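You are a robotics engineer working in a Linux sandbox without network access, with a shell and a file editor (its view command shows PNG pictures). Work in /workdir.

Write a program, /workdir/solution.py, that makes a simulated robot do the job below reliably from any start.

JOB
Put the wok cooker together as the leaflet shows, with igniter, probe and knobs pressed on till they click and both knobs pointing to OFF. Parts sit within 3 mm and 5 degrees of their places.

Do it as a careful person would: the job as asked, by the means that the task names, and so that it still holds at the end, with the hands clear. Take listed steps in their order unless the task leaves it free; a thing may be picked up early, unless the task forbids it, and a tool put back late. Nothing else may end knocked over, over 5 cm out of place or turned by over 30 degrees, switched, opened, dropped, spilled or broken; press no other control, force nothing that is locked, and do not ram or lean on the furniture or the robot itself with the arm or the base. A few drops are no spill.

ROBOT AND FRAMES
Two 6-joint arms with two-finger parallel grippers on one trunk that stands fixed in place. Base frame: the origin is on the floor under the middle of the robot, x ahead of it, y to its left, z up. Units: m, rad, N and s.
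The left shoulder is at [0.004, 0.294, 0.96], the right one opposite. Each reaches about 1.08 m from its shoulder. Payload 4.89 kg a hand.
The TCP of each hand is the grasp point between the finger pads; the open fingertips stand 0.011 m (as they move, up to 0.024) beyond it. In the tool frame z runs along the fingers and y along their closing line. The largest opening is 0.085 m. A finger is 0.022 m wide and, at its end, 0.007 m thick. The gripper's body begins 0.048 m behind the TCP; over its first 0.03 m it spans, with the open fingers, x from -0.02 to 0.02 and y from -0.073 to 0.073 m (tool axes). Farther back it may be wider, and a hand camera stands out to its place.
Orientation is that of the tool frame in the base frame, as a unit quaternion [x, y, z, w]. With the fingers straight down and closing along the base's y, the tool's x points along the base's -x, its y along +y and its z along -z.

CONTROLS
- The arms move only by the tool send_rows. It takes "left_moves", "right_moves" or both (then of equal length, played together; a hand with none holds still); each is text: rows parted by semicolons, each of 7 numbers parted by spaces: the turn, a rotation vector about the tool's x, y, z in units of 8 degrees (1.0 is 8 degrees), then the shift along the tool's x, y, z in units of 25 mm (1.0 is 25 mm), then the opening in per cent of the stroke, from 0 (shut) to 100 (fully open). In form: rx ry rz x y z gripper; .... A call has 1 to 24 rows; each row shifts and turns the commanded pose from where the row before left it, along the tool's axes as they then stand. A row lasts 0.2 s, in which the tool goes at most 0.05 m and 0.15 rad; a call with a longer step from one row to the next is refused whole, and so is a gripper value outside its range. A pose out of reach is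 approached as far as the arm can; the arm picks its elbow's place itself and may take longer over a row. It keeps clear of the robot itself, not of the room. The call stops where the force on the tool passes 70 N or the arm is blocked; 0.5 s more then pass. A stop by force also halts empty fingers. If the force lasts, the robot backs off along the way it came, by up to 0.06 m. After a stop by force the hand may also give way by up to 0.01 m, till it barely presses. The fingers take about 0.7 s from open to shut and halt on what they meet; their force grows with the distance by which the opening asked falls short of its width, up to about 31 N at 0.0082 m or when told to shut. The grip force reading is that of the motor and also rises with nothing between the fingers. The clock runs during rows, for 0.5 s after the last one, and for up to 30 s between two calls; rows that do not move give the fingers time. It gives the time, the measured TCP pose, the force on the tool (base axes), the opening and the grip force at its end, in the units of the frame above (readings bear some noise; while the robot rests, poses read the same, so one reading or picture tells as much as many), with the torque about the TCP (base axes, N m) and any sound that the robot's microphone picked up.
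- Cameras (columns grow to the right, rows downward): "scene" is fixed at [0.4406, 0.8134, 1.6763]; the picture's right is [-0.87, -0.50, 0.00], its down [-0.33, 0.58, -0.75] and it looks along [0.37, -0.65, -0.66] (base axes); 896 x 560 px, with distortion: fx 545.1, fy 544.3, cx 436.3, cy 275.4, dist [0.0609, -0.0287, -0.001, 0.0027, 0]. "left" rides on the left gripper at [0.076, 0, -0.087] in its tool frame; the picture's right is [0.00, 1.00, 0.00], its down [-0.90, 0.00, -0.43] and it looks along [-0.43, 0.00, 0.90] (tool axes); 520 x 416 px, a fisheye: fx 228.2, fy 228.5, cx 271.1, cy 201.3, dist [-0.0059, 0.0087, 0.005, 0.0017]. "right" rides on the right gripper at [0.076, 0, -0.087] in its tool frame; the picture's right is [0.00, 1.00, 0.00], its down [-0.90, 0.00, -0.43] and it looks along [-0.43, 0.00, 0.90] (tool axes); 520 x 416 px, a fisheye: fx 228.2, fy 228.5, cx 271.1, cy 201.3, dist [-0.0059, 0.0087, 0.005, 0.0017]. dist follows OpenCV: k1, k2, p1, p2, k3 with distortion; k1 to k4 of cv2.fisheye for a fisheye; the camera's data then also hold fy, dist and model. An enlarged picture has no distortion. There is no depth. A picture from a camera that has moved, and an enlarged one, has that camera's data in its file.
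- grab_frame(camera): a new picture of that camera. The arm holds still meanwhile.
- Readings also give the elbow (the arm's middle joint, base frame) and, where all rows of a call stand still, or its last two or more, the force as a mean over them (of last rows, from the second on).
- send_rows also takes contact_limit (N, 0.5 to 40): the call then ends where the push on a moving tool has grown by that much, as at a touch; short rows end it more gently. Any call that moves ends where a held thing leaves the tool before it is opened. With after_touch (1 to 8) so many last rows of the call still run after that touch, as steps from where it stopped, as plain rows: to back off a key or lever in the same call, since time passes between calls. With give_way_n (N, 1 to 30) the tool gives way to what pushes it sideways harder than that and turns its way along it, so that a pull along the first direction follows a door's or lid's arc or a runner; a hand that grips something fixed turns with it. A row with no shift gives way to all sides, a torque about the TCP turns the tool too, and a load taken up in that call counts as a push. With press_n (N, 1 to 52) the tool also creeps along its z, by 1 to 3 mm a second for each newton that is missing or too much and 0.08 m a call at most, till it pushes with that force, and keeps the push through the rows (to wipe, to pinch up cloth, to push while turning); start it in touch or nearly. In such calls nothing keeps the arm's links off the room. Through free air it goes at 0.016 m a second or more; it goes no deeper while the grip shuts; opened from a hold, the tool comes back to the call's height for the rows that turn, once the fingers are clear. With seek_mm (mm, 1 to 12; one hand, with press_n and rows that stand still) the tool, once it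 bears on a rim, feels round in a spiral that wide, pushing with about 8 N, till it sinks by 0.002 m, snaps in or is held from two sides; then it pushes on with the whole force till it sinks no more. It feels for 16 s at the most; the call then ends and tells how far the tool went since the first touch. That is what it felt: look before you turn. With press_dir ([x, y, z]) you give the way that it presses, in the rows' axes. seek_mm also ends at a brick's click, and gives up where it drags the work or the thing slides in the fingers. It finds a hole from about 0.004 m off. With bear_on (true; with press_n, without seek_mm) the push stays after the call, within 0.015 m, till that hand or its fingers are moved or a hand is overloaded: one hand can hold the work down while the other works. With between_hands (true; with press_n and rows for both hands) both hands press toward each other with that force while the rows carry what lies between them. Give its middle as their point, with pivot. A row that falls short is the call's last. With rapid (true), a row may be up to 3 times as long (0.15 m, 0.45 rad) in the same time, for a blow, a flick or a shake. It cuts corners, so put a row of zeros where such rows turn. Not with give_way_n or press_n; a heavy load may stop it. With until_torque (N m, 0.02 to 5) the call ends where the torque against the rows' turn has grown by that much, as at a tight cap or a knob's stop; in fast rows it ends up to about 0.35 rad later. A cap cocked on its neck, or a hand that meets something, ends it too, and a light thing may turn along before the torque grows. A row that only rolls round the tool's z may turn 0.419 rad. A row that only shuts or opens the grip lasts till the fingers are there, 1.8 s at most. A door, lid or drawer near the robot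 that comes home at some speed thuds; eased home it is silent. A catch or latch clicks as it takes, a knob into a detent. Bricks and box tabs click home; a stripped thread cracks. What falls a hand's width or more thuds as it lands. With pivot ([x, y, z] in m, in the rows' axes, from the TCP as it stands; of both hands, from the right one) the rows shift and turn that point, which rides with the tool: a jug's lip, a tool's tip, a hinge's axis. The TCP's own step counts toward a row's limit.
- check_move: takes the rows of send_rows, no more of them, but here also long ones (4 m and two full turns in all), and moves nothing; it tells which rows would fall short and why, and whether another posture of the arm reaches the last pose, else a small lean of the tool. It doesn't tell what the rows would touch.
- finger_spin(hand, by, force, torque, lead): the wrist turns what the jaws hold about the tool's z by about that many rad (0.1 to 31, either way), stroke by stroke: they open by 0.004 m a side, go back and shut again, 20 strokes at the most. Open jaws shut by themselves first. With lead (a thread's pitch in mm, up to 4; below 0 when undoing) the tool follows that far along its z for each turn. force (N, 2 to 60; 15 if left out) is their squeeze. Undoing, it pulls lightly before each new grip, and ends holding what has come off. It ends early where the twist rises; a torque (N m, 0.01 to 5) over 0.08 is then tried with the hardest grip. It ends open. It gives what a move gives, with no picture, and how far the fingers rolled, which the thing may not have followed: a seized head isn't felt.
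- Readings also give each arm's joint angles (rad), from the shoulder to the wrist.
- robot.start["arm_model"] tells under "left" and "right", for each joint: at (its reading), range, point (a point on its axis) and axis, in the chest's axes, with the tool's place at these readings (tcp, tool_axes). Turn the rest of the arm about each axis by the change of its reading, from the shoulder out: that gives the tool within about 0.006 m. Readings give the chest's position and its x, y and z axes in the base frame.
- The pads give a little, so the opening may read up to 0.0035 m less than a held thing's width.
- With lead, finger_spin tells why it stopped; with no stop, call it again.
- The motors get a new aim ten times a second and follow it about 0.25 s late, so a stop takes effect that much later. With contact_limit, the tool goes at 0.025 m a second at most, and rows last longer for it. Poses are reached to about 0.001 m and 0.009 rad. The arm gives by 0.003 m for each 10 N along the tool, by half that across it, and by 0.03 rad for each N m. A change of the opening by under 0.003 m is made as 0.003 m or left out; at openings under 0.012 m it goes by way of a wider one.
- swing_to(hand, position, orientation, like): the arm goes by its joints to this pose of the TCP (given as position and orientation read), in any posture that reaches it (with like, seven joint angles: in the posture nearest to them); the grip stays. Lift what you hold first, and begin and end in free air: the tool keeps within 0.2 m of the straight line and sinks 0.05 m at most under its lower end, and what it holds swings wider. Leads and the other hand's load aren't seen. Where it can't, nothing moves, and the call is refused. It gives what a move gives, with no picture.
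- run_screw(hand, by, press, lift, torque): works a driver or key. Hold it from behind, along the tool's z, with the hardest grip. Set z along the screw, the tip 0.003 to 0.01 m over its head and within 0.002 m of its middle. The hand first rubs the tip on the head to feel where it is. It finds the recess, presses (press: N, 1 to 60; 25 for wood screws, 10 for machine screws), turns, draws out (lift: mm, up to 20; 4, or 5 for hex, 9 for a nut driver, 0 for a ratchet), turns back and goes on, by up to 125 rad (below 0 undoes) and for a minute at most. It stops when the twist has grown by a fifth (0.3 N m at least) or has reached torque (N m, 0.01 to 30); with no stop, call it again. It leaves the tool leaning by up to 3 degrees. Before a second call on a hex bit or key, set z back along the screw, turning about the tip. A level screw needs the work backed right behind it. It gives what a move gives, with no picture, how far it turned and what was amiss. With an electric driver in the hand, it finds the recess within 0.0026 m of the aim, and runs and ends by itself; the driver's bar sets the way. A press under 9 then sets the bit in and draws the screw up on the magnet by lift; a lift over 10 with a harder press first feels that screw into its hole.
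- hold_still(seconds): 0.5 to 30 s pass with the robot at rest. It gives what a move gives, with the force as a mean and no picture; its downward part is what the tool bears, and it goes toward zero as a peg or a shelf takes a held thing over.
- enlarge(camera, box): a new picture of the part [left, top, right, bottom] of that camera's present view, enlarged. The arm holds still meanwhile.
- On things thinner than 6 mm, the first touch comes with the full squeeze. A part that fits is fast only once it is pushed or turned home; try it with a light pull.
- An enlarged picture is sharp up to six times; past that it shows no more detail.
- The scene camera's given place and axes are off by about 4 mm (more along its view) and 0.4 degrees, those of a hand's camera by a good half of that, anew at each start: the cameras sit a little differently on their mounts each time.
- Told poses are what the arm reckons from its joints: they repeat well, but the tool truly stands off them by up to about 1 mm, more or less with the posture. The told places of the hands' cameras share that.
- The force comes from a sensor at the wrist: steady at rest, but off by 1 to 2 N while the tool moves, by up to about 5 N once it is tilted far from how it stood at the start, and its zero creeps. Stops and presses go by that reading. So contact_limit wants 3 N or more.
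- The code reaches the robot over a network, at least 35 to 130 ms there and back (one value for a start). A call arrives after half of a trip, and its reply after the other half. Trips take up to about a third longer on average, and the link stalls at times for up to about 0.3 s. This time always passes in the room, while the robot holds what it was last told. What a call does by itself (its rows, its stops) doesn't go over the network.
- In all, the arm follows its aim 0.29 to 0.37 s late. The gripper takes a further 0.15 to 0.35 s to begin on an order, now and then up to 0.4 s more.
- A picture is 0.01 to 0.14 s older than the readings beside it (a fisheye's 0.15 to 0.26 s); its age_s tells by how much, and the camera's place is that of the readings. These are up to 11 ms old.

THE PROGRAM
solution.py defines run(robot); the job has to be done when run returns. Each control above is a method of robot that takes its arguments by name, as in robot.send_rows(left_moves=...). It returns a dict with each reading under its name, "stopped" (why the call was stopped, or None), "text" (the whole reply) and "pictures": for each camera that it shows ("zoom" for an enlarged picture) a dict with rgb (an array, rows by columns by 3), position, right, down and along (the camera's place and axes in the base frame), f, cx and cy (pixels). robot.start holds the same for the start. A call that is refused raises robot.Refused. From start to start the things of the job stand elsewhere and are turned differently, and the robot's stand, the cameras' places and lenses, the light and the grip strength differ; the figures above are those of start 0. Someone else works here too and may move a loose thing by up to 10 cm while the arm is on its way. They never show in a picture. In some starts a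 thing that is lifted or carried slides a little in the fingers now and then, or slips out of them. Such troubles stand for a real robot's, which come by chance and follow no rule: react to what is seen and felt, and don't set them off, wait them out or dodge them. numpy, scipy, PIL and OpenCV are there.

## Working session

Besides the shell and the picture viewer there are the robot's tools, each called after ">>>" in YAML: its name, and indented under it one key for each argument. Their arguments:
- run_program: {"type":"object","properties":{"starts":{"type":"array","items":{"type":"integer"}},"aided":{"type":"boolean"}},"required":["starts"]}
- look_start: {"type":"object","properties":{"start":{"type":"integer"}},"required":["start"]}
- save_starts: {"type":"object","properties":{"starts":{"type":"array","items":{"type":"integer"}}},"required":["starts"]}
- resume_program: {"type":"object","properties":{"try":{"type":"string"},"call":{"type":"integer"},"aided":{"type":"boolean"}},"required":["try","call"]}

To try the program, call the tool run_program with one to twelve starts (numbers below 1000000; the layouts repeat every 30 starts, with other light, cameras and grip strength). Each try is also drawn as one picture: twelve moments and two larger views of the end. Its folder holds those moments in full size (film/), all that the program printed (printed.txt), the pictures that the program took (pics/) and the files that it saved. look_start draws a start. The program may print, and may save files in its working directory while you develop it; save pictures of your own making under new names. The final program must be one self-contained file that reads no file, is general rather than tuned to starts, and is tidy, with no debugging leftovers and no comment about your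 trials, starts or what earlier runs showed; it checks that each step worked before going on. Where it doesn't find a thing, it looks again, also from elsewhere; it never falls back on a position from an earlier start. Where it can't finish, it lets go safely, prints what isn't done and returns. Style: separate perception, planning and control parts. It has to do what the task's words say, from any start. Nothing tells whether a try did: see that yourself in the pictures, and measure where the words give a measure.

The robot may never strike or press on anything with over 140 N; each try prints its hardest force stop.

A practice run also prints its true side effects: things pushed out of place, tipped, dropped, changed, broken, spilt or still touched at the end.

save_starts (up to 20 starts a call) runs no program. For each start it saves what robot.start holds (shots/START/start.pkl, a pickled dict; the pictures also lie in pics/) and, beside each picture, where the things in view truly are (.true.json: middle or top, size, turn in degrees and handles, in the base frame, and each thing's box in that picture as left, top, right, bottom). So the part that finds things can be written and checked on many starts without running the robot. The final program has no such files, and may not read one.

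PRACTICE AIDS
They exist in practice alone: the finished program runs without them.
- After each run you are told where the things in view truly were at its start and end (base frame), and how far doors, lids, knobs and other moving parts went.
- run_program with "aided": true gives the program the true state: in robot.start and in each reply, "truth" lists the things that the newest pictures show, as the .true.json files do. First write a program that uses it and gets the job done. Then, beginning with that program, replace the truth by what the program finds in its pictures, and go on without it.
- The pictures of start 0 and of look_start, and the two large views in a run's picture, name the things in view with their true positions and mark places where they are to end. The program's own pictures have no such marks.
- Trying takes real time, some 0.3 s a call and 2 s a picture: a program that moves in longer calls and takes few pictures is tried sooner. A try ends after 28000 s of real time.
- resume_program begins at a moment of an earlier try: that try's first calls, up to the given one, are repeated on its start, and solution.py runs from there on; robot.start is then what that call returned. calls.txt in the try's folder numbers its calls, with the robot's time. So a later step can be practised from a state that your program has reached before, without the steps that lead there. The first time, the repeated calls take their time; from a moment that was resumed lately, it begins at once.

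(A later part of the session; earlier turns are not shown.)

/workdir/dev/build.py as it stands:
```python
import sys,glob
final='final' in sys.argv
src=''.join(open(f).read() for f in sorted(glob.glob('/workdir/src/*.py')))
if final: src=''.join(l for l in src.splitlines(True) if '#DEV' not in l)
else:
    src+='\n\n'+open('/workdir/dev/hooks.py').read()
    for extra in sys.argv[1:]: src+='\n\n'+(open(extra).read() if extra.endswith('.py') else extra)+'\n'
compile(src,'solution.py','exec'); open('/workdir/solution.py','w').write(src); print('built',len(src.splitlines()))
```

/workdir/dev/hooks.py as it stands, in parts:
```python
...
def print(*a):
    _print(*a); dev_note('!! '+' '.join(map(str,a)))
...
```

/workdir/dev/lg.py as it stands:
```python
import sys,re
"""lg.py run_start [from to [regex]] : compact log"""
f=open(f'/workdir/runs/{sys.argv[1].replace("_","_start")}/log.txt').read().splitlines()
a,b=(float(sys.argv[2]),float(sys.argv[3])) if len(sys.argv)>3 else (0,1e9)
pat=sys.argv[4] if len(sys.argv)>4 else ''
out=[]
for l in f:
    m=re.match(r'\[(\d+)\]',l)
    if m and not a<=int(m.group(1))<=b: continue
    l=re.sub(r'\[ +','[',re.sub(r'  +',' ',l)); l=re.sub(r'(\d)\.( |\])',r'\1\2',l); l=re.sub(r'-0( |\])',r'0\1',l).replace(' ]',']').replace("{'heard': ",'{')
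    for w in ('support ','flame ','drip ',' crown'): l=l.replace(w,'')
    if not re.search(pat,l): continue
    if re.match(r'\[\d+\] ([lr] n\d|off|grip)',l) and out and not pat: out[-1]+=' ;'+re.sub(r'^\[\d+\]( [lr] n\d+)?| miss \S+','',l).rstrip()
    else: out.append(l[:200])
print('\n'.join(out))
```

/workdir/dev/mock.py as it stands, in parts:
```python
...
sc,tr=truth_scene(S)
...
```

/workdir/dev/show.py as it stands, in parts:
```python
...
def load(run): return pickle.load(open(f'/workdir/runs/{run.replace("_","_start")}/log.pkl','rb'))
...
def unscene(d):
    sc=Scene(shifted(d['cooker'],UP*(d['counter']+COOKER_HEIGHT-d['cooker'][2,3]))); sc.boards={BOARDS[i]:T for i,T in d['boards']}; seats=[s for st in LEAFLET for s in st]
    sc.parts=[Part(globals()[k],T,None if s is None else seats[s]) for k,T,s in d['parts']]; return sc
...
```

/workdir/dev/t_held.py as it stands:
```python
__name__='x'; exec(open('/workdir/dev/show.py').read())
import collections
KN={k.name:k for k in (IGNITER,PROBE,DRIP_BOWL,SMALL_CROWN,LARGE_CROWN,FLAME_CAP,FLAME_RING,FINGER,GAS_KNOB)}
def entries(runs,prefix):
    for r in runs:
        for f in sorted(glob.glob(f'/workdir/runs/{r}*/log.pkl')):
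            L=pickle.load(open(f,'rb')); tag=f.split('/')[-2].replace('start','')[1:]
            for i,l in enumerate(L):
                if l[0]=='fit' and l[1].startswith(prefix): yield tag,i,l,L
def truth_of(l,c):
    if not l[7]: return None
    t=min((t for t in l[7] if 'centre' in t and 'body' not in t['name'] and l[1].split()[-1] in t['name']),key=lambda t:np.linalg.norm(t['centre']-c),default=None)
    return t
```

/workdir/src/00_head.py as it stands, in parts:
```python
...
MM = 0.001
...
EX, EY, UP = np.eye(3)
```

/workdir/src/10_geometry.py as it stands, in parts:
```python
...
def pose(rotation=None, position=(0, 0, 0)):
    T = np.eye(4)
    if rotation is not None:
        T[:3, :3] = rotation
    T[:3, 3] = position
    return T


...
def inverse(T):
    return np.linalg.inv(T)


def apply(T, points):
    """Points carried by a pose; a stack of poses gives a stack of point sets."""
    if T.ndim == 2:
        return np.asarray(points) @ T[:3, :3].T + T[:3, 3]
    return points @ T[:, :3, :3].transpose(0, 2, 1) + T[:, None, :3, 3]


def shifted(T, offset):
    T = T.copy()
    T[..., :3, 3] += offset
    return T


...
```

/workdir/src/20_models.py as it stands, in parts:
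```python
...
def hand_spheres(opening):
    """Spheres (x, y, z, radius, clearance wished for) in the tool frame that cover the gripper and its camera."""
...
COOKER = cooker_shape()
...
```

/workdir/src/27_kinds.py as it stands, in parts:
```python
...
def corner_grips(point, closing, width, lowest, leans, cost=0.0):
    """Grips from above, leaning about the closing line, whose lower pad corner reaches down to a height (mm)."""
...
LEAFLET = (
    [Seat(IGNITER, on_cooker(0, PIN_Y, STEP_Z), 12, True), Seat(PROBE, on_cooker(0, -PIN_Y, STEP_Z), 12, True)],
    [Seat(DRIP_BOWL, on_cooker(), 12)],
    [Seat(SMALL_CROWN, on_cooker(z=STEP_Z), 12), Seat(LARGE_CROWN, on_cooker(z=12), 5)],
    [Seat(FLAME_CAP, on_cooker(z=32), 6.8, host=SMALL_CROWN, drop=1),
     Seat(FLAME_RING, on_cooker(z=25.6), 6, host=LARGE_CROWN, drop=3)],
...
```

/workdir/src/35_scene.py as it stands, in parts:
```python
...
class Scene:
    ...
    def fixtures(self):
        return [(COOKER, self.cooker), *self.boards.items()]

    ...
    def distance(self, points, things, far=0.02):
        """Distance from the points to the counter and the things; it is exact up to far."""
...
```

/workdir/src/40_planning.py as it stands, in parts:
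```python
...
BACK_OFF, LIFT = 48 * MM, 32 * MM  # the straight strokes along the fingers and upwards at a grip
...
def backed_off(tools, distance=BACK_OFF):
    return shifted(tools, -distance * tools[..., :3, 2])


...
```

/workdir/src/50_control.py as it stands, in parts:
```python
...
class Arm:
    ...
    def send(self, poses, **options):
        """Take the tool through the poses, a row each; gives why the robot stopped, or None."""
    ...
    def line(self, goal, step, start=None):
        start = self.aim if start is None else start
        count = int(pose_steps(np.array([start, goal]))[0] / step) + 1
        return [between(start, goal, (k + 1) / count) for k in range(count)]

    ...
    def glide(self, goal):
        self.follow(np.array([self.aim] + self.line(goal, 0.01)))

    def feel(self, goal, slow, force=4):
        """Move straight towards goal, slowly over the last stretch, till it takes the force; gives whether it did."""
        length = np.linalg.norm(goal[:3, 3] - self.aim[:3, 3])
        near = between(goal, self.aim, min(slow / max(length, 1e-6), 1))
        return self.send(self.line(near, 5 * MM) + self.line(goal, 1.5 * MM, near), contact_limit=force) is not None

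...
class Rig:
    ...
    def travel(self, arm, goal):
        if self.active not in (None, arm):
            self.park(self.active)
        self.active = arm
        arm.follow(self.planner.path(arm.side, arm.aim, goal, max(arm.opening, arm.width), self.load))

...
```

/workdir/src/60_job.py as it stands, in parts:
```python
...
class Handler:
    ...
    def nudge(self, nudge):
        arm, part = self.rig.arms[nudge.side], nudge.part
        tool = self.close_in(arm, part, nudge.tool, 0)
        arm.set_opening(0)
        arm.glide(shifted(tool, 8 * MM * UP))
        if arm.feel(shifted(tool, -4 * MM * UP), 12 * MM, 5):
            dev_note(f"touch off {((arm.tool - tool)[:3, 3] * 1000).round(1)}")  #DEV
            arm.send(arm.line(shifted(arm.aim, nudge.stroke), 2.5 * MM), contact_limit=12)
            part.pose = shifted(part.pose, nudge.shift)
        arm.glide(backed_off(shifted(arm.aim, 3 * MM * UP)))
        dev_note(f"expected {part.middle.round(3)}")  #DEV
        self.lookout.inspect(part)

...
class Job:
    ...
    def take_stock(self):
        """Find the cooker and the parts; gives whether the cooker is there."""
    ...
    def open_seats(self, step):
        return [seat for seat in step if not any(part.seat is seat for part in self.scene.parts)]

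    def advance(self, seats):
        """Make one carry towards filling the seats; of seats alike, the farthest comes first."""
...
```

```bash
cd /workdir && python3 dev/lg.py 010_6 50 413 | cut -c1-260; echo; python3 dev/lg.py 010_13 0 999 '!!|==' | cut -c1-120; echo;  python3 dev/lg.py 010_27 50 130| cut -c1-260
```

```text
[58] #19 inspect: 1.31 [0.657 0.44 0.921] t0
[65] #23 inspect: probe 1.52 [0.606 0.368 0.907] t90
[73] #27 inspect: igniter 1.38 [0.614 0.345 0.907] t90
[73] == nudge probe left [0.606 0.368 0.907] [-25 -37 0] cost 0.6
[78] #29 pick probe: c0.63 s0.55 n125 mv[0.3 0.4 0.2] tn[-0.2 0.1 0.7] | [0.1 -1 -0.1] t88 ; 5 F[0 0 1] w0.0 touch
[85] touch off [-0.1 0 -0.3] ; 12 F[1 0 0] w0.0
[91] expected [0.581 0.331 0.907]
[98] #38 inspect: probe 1.55 [0.604 0.364 0.907] t90
[98] == nudge probe left [0.604 0.364 0.907] [-10 7 0] cost 0.5
[103] #40 pick probe: c0.71 s0.61 n124 mv[-0.1 0.3 0.2] tn[-0.3 0.2 -0.3] | [0.7 -0.9 -0.2] t90 ; 5 F[0 0 1] w0.0 touch
[110] touch off [0 -0.2 -0.5] ; 12 F[1 0 0] w0.0
[114] expected [0.594 0.371 0.907]
[121] #49 inspect: probe 1.58 [0.605 0.364 0.907] t90
[121] == nudge probe left [0.605 0.364 0.907] [-10 7 0] cost 0.5
[126] #51 pick probe: c0.71 s0.61 n124 mv[0 0.1 0.2] tn[-0.3 0.2 -0.3] | [0.4 -0.7 -0.1] t90 ; 5 F[0 0 0] w0.0 touch
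[134] touch off [-0.1 -0.1 -0.5] ; 12 F[1 0 0] w0.0
[138] expected [0.595 0.37 0.907]
[144] #60 inspect: probe 1.57 [0.602 0.365 0.907] t90
[144] == nudge probe left [0.602 0.365 0.907] [-10 7 0] cost 0.5
[150] #62 pick probe: c0.69 s0.61 n127 mv[0.2 0 0.1] tn[-0.3 0.2 -0.2] | [0 -0.2 0] t90 ; 5 F[0 0 1] w0.0 touch
[156] touch off [0.3 -0.5 -0.5] ; 12 F[1 0 0] w0.0
[161] expected [0.592 0.372 0.907]
[167] #71 inspect: probe 1.55 [0.6 0.367 0.907] t90
[167] == nudge probe left [0.6 0.367 0.907] [-10 7 0] cost 0.5
[173] #73 pick probe: c0.70 s0.61 n126 mv[0 0 0.1] tn[-0.3 0.2 -0.2] | [0.3 -1 -0.1] t90 ; 5 F[1 0 1] w0.0 touch
[180] touch off [0.6 0.4 -0.7] ; 12 F[1 0 0] w0.0
[185] expected [0.59 0.374 0.907]
[191] #82 inspect: probe 1.57 [0.595 0.37 0.907] t90
[191] == probe right cost 1.5 tilt 46/45 gap 3 grip 14
[202] #86 pick probe: c0.60 s0.48 n142 mv[0.7 -0.5 -0.2] tn[0 0 0.3] | [0.2 0.5 0.1] t90 ; grip 14.0 reads 14.0
[217] #93 held probe: c0.80 s0.60 n96 mv[-0.1 0.3 -0.2] tn[0.6 0.4 -0.1] | [0 1.2 0.4] t0
[217] #94 assembly: c0.66 s0.61 n670 mv[0.9 -0.5 1.4] tn[0.1 0 0] | [0.3 0.9 0.5] t0 ; 9 F[1 -1 1] w14.0 touch ; off [-0.1 0 5.1] ; off [-0.1 0 5.1] ; 26 F[-4 -7 12] w14.0 {'snap'} ; F[1 -1 -1] w20.8
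[228] == nudge igniter left [0.614 0.345 0.907] [1 -30 0] cost 0.5 ; F[0 -1 0] w20.8
[238] #102 pick igniter: c0.78 s0.62 n120 mv[0 -0.7 0.5] tn[0.4 0 0.5] | [0.2 0.4 -0.2] t90 ; 5 F[1 0 1] w0.0 touch
[244] touch off [0.1 -0.4 -0.6] ; 12 F[1 0 0] w0.0
[249] expected [0.615 0.315 0.907]
[256] #111 inspect: igniter 0.91 [0.605 0.339 0.906] t90
[256] == igniter left cost 1.9 tilt 46/45 gap 3 grip 15
[262] #113 pick igniter: c0.72 s0.54 n141 mv[1.5 -0.5 0.4] tn[0.1 0 -0.3] | [-1.5 0.2 0.4] t90 ; 4 F[-1 0 1] w20.4 touch
[276] #120 inspect: igniter 1.09 [0.606 0.339 0.906] t90
[276] !! Trouble: the fingers met something at the igniter.
[276] == nudge igniter left [0.606 0.339 0.906] [-12 -2 0] cost 0.4
[281] #122 pick igniter: c0.64 s0.49 n123 mv[-0.7 0.4 0] tn[0.1 0 1.3] | [0.1 -0.3 0.5] t90 ; 5 F[0 0 1] w0.0 touch
[287] touch off [0.5 0.2 0] ; 12 F[1 0 0] w0.0
[291] expected [0.593 0.337 0.906]
[298] #131 inspect: igniter 1.16 [0.605 0.339 0.906] t90
[298] == igniter left cost 2.0 tilt 46/45 gap 3 grip 14
[304] #133 pick igniter: c0.36 s0.28 n141 mv[0.6 1.1 -0.3] tn[0.2 0 0.2] | [-0.6 -1.1 1] t90 ; 4 F[-1 -1 1] w19.6 touch
[318] #140 inspect: igniter 0.88 [0.605 0.34 0.906] t90
[318] !! Trouble: the fingers met something at the igniter.
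[318] == nudge igniter left [0.605 0.34 0.906] [-12 -2 0] cost 0.4
[324] #142 pick igniter: c0.65 s0.52 n123 mv[0.2 -1.2 0.2] tn[0.2 0 0.8] | [-0.1 -0.1 0.3] t90 ; 5 F[1 0 1] w0.0 touch
[330] touch off [0.4 0.2 -0.3] ; 12 F[1 0 0] w0.0
[334] expected [0.593 0.337 0.907]
[341] #151 inspect: igniter 1.22 [0.605 0.339 0.906] t90
[341] == nudge igniter left [0.605 0.339 0.906] [-12 -2 0] cost 0.4
[346] #153 pick igniter: c0.65 s0.49 n123 mv[0 0.3 0.2] tn[0.1 0 1.3] | [0 -0.4 0.5] t90 ; 5 F[0 1 0] w0.0 touch
[352] touch off [0.2 -0.3 0.2] ; 12 F[0 0 0] w0.0
[357] expected [0.593 0.337 0.907]
[364] #162 inspect: igniter 1.21 [0.605 0.339 0.906] t90
[364] == nudge igniter left [0.605 0.339 0.906] [-12 -2 0] cost 0.4
[369] #164 pick igniter: c0.64 s0.53 n124 mv[-0.2 0 0.2] tn[0.2 0 1.5] | [0.1 0 0.5] t90 ; 5 F[1 0 0] w0.0 touch
[375] touch off [0.4 -0.2 0.1] ; 12 F[0 1 0] w0.0
[380] expected [0.593 0.337 0.907]
[386] #173 inspect: igniter 1.20 [0.605 0.339 0.906] t90
[386] == nudge igniter left [0.605 0.339 0.906] [-12 -2 0] cost 0.4
[392] #175 pick igniter: c0.64 s0.53 n121 mv[-0.2 0.2 0.2] tn[0.2 0 1.2] | [0.1 -0.3 0.5] t90 ; 5 F[1 0 1] w0.0 touch
[398] touch off [0.1 0.1 0.1] ; 12 F[1 0 0] w0.0
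[402] expected [0.593 0.337 0.907]
[409] #184 inspect: igniter 0.97 [0.589 0.336 0.906] t90
[413] !! Not done: igniter, bowl, brass, grey, cap, ring, finger, finger, finger, finger, knob, knob.

[64] == igniter >> left cost 3.2 tilt 15/15 gap 7 grip 5
[94] == igniter left cost 0.8 tilt 45/45 gap 7 grip 15
[126] == probe >> left cost 3.3 tilt 15/15 gap 7 grip 9
[140] !! Trouble: the probe is not as it was seen.
[140] == probe >> right cost 3.4 tilt 15/15 gap 7 grip 8
[177] == probe right cost 1.1 tilt 55/35 gap 7 grip 16
[211] == bowl left cost 0.2 tilt 12/12 gap 7 grip 3
[229] !! Trouble: the left arm stopped on its way: stopped in row 4 (left hand): the held thing left the tool; the comma
[236] == bowl left cost 0.2 tilt 12/12 gap 7 grip 4
[275] == grey left cost 0.0 tilt 0/0 gap 7 grip 1
[298] == brass left cost 0.1 tilt 22/12 gap 7 grip 2
[330] == ring left cost 0.0 tilt 0/0 gap 7 grip 1
[354] == cap left cost 0.4 tilt 12/12 gap 7 grip 2
[405] == finger right cost 0.3 tilt 12/12 gap 7 grip 14
[437] == finger right cost 0.8 tilt 25/25 gap 7 grip 16
[467] == finger right cost 2.1 tilt 45/51 gap 7 grip 39
[497] == finger >> right cost 5.3 tilt 23/24 gap 7 grip 47
[531] == finger right cost 1.6 tilt 44/51 gap 7 grip 39
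[568] == knob left cost 0.5 tilt 0/0 gap 7 grip 0
[607] == knob right cost 0.6 tilt 0/0 gap 7 grip 45
[665] !! The cooker is assembled.

[52] #19 inspect: probe 1.33 [0.606 0.475 0.92] t90
[59] #23 inspect: igniter 1.45 [0.58 0.537 0.92] t90
[59] == igniter left cost 1.1 tilt 45/45 gap 7 grip 14
[62] #25 pick igniter: c0.55 s0.41 n142 mv[0 0.1 -0.1] tn[0 0 0] | [0.5 -0.9 -0.8] t90 ; grip 14.0 reads 13.9
[76] #32 held igniter: c0.80 s0.58 n92 mv[0.1 0.1 0] tn[0.3 0.1 -0.1] | [0.2 1.5 -0.6] t0
[76] #33 assembly: c0.64 s0.71 n570 mv[-0.8 -1.7 -0.8] tn[-0.1 -0.1 0] | [-1.2 1.8 1] t0 ; 9 F[0 1 3] w13.9 touch ; off [-0.1 0.2 12.8] ; seek F[0 1 4] w13.9 sank ; off [-0.5 0.6 3.5] ; 26 F[-6 1 24] w13.9 {'snap'} ; F[0 1 2] w20.4
[90] == probe left cost 1.8 tilt 46/45 gap 3 grip 15
[95] #41 pick probe: c0.39 s0.38 n142 mv[0.9 -1.2 -0.7] tn[-0.2 -0.2 0.1] | [-1.3 0.2 0.2] t90 ; 4 F[1 1 0] w19.2 touch
[108] #48 inspect: probe 1.27 [0.608 0.476 0.919] t90
[108] !! Trouble: the fingers met something at the probe.
[108] == probe left cost 2.6 tilt 35/55 gap 7 grip 12
[115] #50 pick probe: c0.43 s0.40 n142 mv[-2.8 -1 0.1] tn[-0.1 -0.1 0.1] | [1.7 0.3 -0.3] t90 ; grip 14.0 reads 13.7
[128] #56 held probe: c0.88 s0.68 n88 mv[-0.5 -0.4 0.2] tn[-0.3 -0.2 -0.1] | [1.3 0.2 1.1] t1
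[128] #57 assembly: c0.51 s0.52 n529 mv[-2 0.2 -0.8] tn[0 0 0] | [0 -0.1 1] t0
```

```bash
cd /workdir && cat > /tmp/a.py <<'E'
exec(open('/workdir/dev/t_held.py').read())
import re
L=load('010_27'); print([l[2] for l in L[41:46] if l[0]=='reply'][1][:700])
E
python3 /tmp/a.py; python3 dev/lg.py 010_13 126 275 | cut -c1-300; python3 dev/show.py 010_27 41 50 010_6 113 133 s450 c4
```

```text
clock: 99.3
left_position: [0.6212, 0.4674, 0.9392]
left_orientation: [0.345, 0.854, 0.053, -0.385]
left_force: [0.7, 0.6, 0.3]
left_ft_torque: [-0.09, 0.13, 0.14]
left_opening: 0.0192
left_grip_force: 0.0
left_joint angles: [-0.134, 0.637, 0.0, 1.272, 1.225, 2.023, -0.74]
left_elbow: [0.3119, 0.447, 1.3022]
right_position: [0.4204, -0.4796, 1.2297]
right_orientation: [-0.002, 1.0, 0.0, -0.001]
right_force: [-0.1, 0.1, 0.4]
right_ft_torque: [0.01, -0.01, 0.02]
right_opening: 0.0852
right_grip_force: 0.0
right_joint angles: [-0.539, -0.326, 0.0, 1.614, 1.286, 1.571, -0.543]
right_elbow: [-0.0529, -0.344, 1.363]
left joints allow a turn about the tool's z of: [2.269, -3.665]
chest position: [0
[126] l n4 miss 10.3 F[3 -1 1] w20.8 
[126] == probe >> left cost 3.3 tilt 15/15 gap 7 grip 9
[131] #56 pick probe: c0.49 s0.47 n150 mv[-5.5 1.2 0.2] tn[-0.5 0.1 -0.6] | [0.9 0.7 -0.2] t90
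[140] #60 inspect: probe 1.32 [0.604 0.249 0.919] t90
[140] !! Trouble: the probe is not as it was seen.
[140] == probe >> right cost 3.4 tilt 15/15 gap 7 grip 8
[150] #63 pick probe: c0.61 s0.51 n126 mv[0.5 1.4 0] tn[-0.1 0 0] | [-0.6 -0.2 0] t90 ; grip 14.0 reads 13.6
[162] #69 held probe: c0.87 s0.66 n84 mv[-0.3 -0.2 -0.6] tn[-0.1 0.3 -0.3] | [-0.9 -0.5 0.2] t90 ; 4 F[0 1 1] w13.6 touch
[177] #77 inspect: probe 1.43 [0.629 0.067 0.968] t90
[177] == probe right cost 1.1 tilt 55/35 gap 7 grip 16
[181] #79 pick probe: c0.61 s0.48 n133 mv[-0.4 0.3 0.7] tn[0 0 0.2] | [-0.3 0 0] t90 ; grip 14.0 reads 13.6
[194] #85 held probe: c0.90 s0.70 n56 mv[-0.2 0.2 -0.1] tn[0.1 0.1 0] | [0.7 0.3 0.4] t0
[194] #86 assembly: c0.60 s0.56 n575 mv[-0.1 0.1 -0.2] tn[-0.1 0 0.1] | [1.2 0.8 0.6] t0 ; 9 F[-2 0 1] w13.6 touch ; off [0.1 0.5 5.1] ; off [0.1 0.5 5.1] ; 26 F[1 -2 16] w13.6 {'snap'} ; F[-2 0 0] w20.8
[211] #94 cooker check: c0.00 s0.00 n0 mv[0 0 0] tn[0 0 0] | [1 0.9 0.4] t0
[211] #95 check igniter: c0.77 s0.59 n283 mv[0 0.1 0.3] tn[0.3 0 0] | [0.2 0.3 0.3] t0
[211] #96 check probe: c0.69 s0.62 n284 mv[0.1 -0.1 0.1] tn[0.1 -0.4 0.1] | [0.1 0.4 0.4] t0
[211] == bowl left cost 0.2 tilt 12/12 gap 7 grip 3
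[219] #99 pick bowl: c0.52 s0.53 n488 mv[0.2 0.2 0.9] tn[0.1 0.2 0] | [-0.7 0.3 0.4] t0 ; grip 3.9 reads 2.4 ; F[0 0 0] w0.0 stopped in row 4 (left hand): the held thing left the tool; the commanded pose is now the measured one
[229] !! Trouble: the left arm stopped on its way: stopped in row 4 (left hand): the held thing left the tool; the commanded pose is now the measured one.
[236] #108 comb: bowl 1.09 [0.679 0.492 0.919] t0
[236] == bowl left cost 0.2 tilt 12/12 gap 7 grip 4
[240] #110 pick bowl: c0.65 s0.62 n492 mv[0.6 0.3 0.1] tn[0.1 -0.1 0] | [-1.2 -0.3 0.6] t0 ; grip 3.9 reads 1.9
[252] #116 held bowl: c0.47 s0.51 n357 mv[-1 0.2 -5.4] tn[2.3 -0.1 0.1] | [-0.7 0.3 1.1] t3
[252] #117 assembly: c0.58 s0.63 n865 mv[0.4 0.2 0.3] tn[0 0 0] | [0.7 0.7 0.1] t0 ; 9 F[1 0 6] w1.9 ; off [0.7 -0.6 -2.4] ; off [0.7 -0.6 -2.4]
[266] #124 cooker check: c0.00 s0.00 n0 mv[0 0 0] tn[0 0 0] | [1 0.9 0.4] t0
[266] #125 check bowl: c0.58 s0.58 n1024 mv[0.6 -1 -0.5] tn[0.2 0.2 0] | [-0.3 0.9 1] t0
[275] #129 inspect: 1.13 [0.529 0.471 0.918] t34
[275] == grey left cost 0.0 tilt 0/0 gap 7 grip 1
```

View /tmp/m.png

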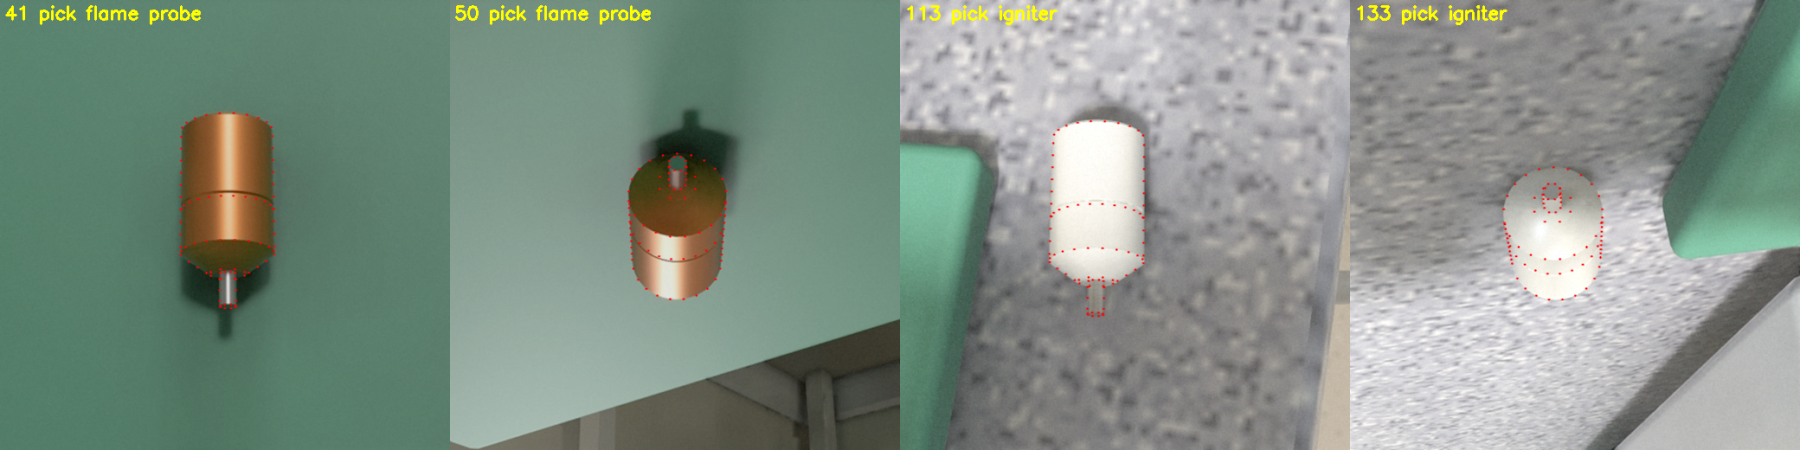

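```bash
cd /workdir && cat > dev/t_touch.py <<'E'
exec(open('/workdir/dev/t_held.py').read())
import re
def rd(t,k): return np.array(eval(re.search(k+r': (\[.*?\]|\S+)',t).group(1)))
for tag,i,l,L in entries(sys.argv[1:],'pick'):
    for m in L[i+1:i+3]:
        if m[0]=='reply' and 'changed by as much' in m[2]:
            t=m[2]; sc=unscene(l[6]); hp=l[5][0]['hand'][0]
            side=min(('left','right'),key=lambda s:np.linalg.norm(rd(t,s+'_position')-hp[:3,3]))
            T=pose(Rotation.from_quat(rd(t,side+'_orientation')).as_matrix(),rd(t,side+'_position')); w=float(rd(t,side+'_opening'))
            if w<.001: continue
            p=min(sc.parts,key=lambda p:np.linalg.norm(p.pose[:3,3]-l[3][:3,3])); p.pose=l[3]; S=hand_spheres(round(w,4)); P=apply(T,S[:,:3]); out=[]
            for nm,sh,X in [('counter',None,None)]+[('cooker' if sh is COOKER else 'board',sh,X) for sh,X in sc.fixtures()]+[(q.kind.name[-6:],q.kind.shape,q.pose) for q in sc.parts]:
                d=(P[:,2]-sc.counter if sh is None else sh.distance(apply(inverse(X),P)))-S[:,3]; k=d.argmin()
                if d[k]<.005: out.append(f"{nm} {d[k]*1000:.1f}@{(S[k,:3]*1000).round()}")
            print(tag,i,l[1][5:],'left',round((BACK_OFF-np.linalg.norm(T[:3,3]-hp[:3,3]))*1000,1),'mid',(apply(inverse(T),p.middle)*1000).round(1),'F',(rd(t,side+'_force')@T[:3,:3]).round(1),out)
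E
python3 dev/t_touch.py 008 009 010
```

```text
08_29 21 flame probe left 3.8 mid [ 4.4 -0.2 32.5] F [-0.2  0.8 -0.1] []
09_19 29 flame probe left 1.8 mid [-5.3  0.1 22.9] F [-0.6  1.6 -2.1] ['board 3.3@[ -7. -13.  20.]', ' probe 2.8@[-7. 13. 20.]']
09_6 45 flame probe left 6.6 mid [-6.3 -0.6 27.6] F [ 1.2  0.3 -1.4] ['counter 4.5@[ -7. -13.  20.]', ' probe 3.0@[ -7. -13.  20.]', 'gniter 1.1@[-8. 13. 16.]']
09_6 62 flame probe left 6.6 mid [-6.6 -0.5 27.8] F [ 1.6  0.1 -0.7] ['counter 4.7@[ -7. -13.  20.]', 'gniter 1.6@[-8. 13. 16.]', ' probe 3.0@[ -7. -13.  20.]']
09_6 119 flame probe left 7.8 mid [-5.5 -0.4 28.6] F [ 0.9  0.2 -0.7] ['counter 4.4@[ -7. -13.  20.]', 'gniter 0.9@[-8. 13. 16.]', ' probe 3.5@[ -7. -13.  20.]']
10_27 41 flame probe left 4.1 mid [-4.2 -0.3 25.2] F [ 0.2  0.8 -0.4] ['board 3.0@[-7. 13. 20.]', ' probe 2.5@[ -7. -13.  20.]']
10_6 113 igniter left 3.4 mid [-4.7  0.8 24.5] F [ 1.1  0.6 -0.8] ['counter 4.5@[-7. 13. 20.]', 'board 0.5@[ -7. -13.  20.]', 'gniter 2.5@[-7. 13. 20.]']
10_6 133 igniter left 4.8 mid [ 5.2 -0.4 25.1] F [-1.4 -0.7 -0.8] ['counter 4.7@[  7. -13.  20.]', 'board 2.3@[ 7. 13. 20.]', 'gniter 2.5@[  7. -13.  20.]']
```

```bash
cd /workdir && python3 - <<'E'
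p='src/60_job.py'; s=open(p).read()
s=s.replace("""            arm.send(arm.line(shifted(arm.aim, nudge.stroke), 2.5 * MM), contact_limit=12)
""","""            pressed = shifted(arm.aim, -2.2 * MM * UP)
            arm.send(arm.line(pressed, 1 * MM) + arm.line(shifted(pressed, nudge.stroke), 2.5 * MM, pressed), contact_limit=22)
""").replace("arm.glide(backed_off(shifted(arm.aim, 3 * MM * UP)))","arm.send(arm.line(shifted(arm.aim, 6 * MM * UP), 1.5 * MM))\n        arm.glide(backed_off(arm.aim))")
open(p,'w').write(s)
E
cat > /tmp/exp1.py <<'E'
def _run(self):
    self.take_stock(); sc=self.scene; arm=self.arms['left']
    spot=apply(sc.cooker,np.array([-150,95,0])*MM)
    for w in (20,):
      for lean in (0,45,25,0,45):
        g=[g for g in corner_grips((0,0),EY,w,0,[-lean]) if g.tool[0,0]<0][0]; T=shifted(g.tool,spot); arm.opening=w*MM
        self.rig.travel(arm,shifted(T,0.02*UP)); arm.send([arm.aim]*3); hit=arm.feel(shifted(T,-6*MM*UP),12*MM,5)
        print('lean',lean,T[:3,2].round(2),hit,((arm.tool-T)[:3,3]*1000).round(2),arm.force,arm.width)
        arm.glide(shifted(T,0.03*UP))
    for _ in range(4):
        try: self.advance(self.open_seats(LEAFLET[0]))
        except Trouble as t: print(t)
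        if not self.open_seats(LEAFLET[0]): break
Job.run=_run
E
python3 dev/build.py /tmp/exp1.py; python3 dev/mock.py 6 | tail
```

```text
built 2340
lean 0 [ 0.  0. -1.] True [ 0.    0.01 -6.  ] [0 0 0] 0.0200000351
lean 45 [ 0.71  0.   -0.71] True [-0.  0. -6.] [0 0 0] 0.0200000351
lean 25 [ 0.42  0.   -0.91] True [-0.    0.   -6.01] [0 0 0] 0.0200000351
lean 0 [ 0.  0. -1.] True [-0. -0. -6.] [0 0 0] 0.0200000351
lean 45 [ 0.71  0.   -0.71] True [-0. -0. -6.] [0 0 0] 0.0200000351
clock 195 real 7 cpu 8
```

>>> run_program:
  starts: [6]
  aided: true

```text
start 6: the program ran to its end; ended at 232 s after 122 calls; force stops 0; side effects: none; picture: runs/011_start6/film.png
truly, at the start (base frame, m): wok cooker body middle [0.815, 0.185, 0.945], turned -90.0 degrees; drip bowl middle [0.756, 0.599, 0.92], turned -88.0 degrees; large grey crown middle [0.804, 0.43, 0.922], turned 108.0 degrees; small brass crown middle [0.657, 0.44, 0.923], turned -54.0 degrees; black flame ring middle [0.708, -0.045, 0.918], turned -93.0 degrees; black flame cap middle [0.588, -0.061, 0.913], turned -62.0 degrees; wok support finger middle [0.86, -0.31, 0.91], turned -110.0 degrees; wok support finger middle [0.73, -0.255, 0.944], turned 79.0 degrees; wok support finger middle [0.678, -0.238, 0.944], turned -90.0 degrees; wok support finger middle [0.632, -0.209, 0.944], turned 80.0 degrees; white igniter middle [0.614, 0.345, 0.907], turned -177.0 degrees; copper flame probe middle [0.606, 0.367, 0.907], turned -35.0 degrees; black gas knob middle [0.794, -0.206, 0.924], turned -65.0 degrees; black gas knob middle [0.711, -0.158, 0.924], turned 165.0 degrees; small drying board middle [0.705, -0.135, 0.906], turned -90.0 degrees
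truly, at the end (base frame, m): wok cooker body middle [0.815, 0.185, 0.945], turned -90.0 degrees; drip bowl middle [0.756, 0.599, 0.92], turned -88.0 degrees; large grey crown middle [0.804, 0.43, 0.922], turned 108.0 degrees; small brass crown middle [0.657, 0.44, 0.923], turned -54.0 degrees; black flame ring middle [0.708, -0.045, 0.918], turned -93.0 degrees; black flame cap middle [0.588, -0.061, 0.913], turned -62.0 degrees; wok support finger middle [0.86, -0.31, 0.91], turned -110.0 degrees; wok support finger middle [0.73, -0.255, 0.944], turned 79.0 degrees; wok support finger middle [0.678, -0.238, 0.944], turned -90.0 degrees; wok support finger middle [0.632, -0.209, 0.944], turned 80.0 degrees; white igniter middle [0.615, 0.337, 0.907], turned -177.0 degrees; copper flame probe middle [0.831, 0.157, 0.993], turned 139.0 degrees; black gas knob middle [0.794, -0.206, 0.924], turned -65.0 degrees; black gas knob middle [0.711, -0.158, 0.924], turned 165.0 degrees; large drying board middle [0.737, 0.515, 0.906], turned -88.0 degrees; small drying board middle [0.705, -0.135, 0.906], turned -90.0 degrees
truly, parts that move: left pan cupboard door turns from 0 (shut) to 94 (open) degrees: 0 at the start, 0 to 0 on the way, 0 at the end
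lean 0 [ 0.  0. -1.] True [0.25 0.33 1.47] [-0.4  1.1  1.3] 0.0204
lean 45 [ 0.71  0.   -0.71] True [-0.79 -0.07 12.05] [-0.1  0.9  2.4] 0.02
lean 25 [ 0.42  0.   -0.91] True [0.04 0.53 6.65] [-0.2  0.8  1.9] 0.0204
lean 0 [ 0.  0. -1.] True [ 0.65 -0.17  1.47] [0.4 0.9 1. ] 0.0204
lean 45 [ 0.71  0.   -0.71] True [-0.49 -0.07 12.25] [0.  0.6 2.2] 0.0204
clock 232 real 487 cpu 27
```

```bash
cd /workdir && python3 dev/lg.py 011_6 85 413 | cut -c1-200
```

```text
[88] l n11 5 miss 7.5 F[0 1 1] w20.4 touch 
[88] !! lean 0 [0 0 -1] True [0.65 -0.17 1.47] [0.4 0.9 1] 0.0204 ; 5 F[0 1 2] w20.4 touch
[95] !! lean 45 [0.71 0 -0.71] True [-0.49 -0.07 12.25] [0 0.6 2.2] 0.0204
[103] #43 inspect: probe 1.42 [0.606 0.368 0.906] t90
[112] #47 inspect: igniter 1.43 [0.614 0.345 0.907] t90
[112] == nudge probe left [0.606 0.368 0.906] [-25 -37 0] cost 0.6
[118] #49 pick probe: c0.63 s0.55 n127 mv[0 0.2 0] tn[-0.2 0.1 0.6] | [0.1 -0.8 0.5] t88 ; 5 F[0 0 1] w0.0 touch
[124] touch off [0.6 0.1 0.2] ; 22 F[2 3 5] w0.0
[132] expected [0.581 0.331 0.907]
[139] #59 inspect: probe 1.60 [0.581 0.333 0.907] t90
[139] == probe right cost 1.1 tilt 45/45 gap 7 grip 14
[150] #63 pick probe: c0.65 s0.51 n142 mv[1.1 -0.3 -0.1] tn[-0.1 0 0.1] | [-0.8 0.4 0.3] t90 ; grip 14.0 reads 13.7
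[164] #70 held probe: c0.80 s0.57 n87 mv[-0.1 -0.2 -0.1] tn[0.6 -0.5 0.2] | [-0.5 1.3 0.4] t1
[164] #71 assembly: c0.66 s0.61 n676 mv[0.8 -0.5 1.2] tn[0.1 0 0] | [0.4 1 0.5] t0 ; 9 F[2 -1 2] w13.7 touch ; off [0.1 0.6 5.2] ; off [0.1 0.6 5.2] ; 26 F[0 -5 12] w13.7 {'snap'} ; F[2 -2 0] w20.8
[175] == nudge igniter left [0.614 0.345 0.907] [1 -30 0] cost 0.5
[186] #79 pick igniter: c0.77 s0.60 n122 mv[0.1 -0.6 0.5] tn[0.3 0 0.4] | [0.2 0.4 -0.2] t90 ; 5 F[0 0 2] w0.0 touch
[193] touch off [-0.2 0.2 -0.4] ; 22 F[0 1 0] w0.0
[200] expected [0.615 0.315 0.907]
[207] #89 inspect: igniter 1.21 [0.613 0.341 0.907] t90
[207] == nudge igniter left [0.613 0.341 0.907] [1 -30 0] cost 0.5
[213] #91 pick igniter: c0.75 s0.57 n122 mv[0.3 -0.2 0.1] tn[0.2 0 -0.3] | [-0.1 -0.1 0.2] t88 ; 5 F[0 0 1] w0.0 touch
[218] touch off [0.3 -0.6 0] ; 22 F[1 0 0] w0.0
[226] expected [0.614 0.311 0.907]
[232] #101 inspect: igniter 1.31 [0.615 0.337 0.907] t90
```

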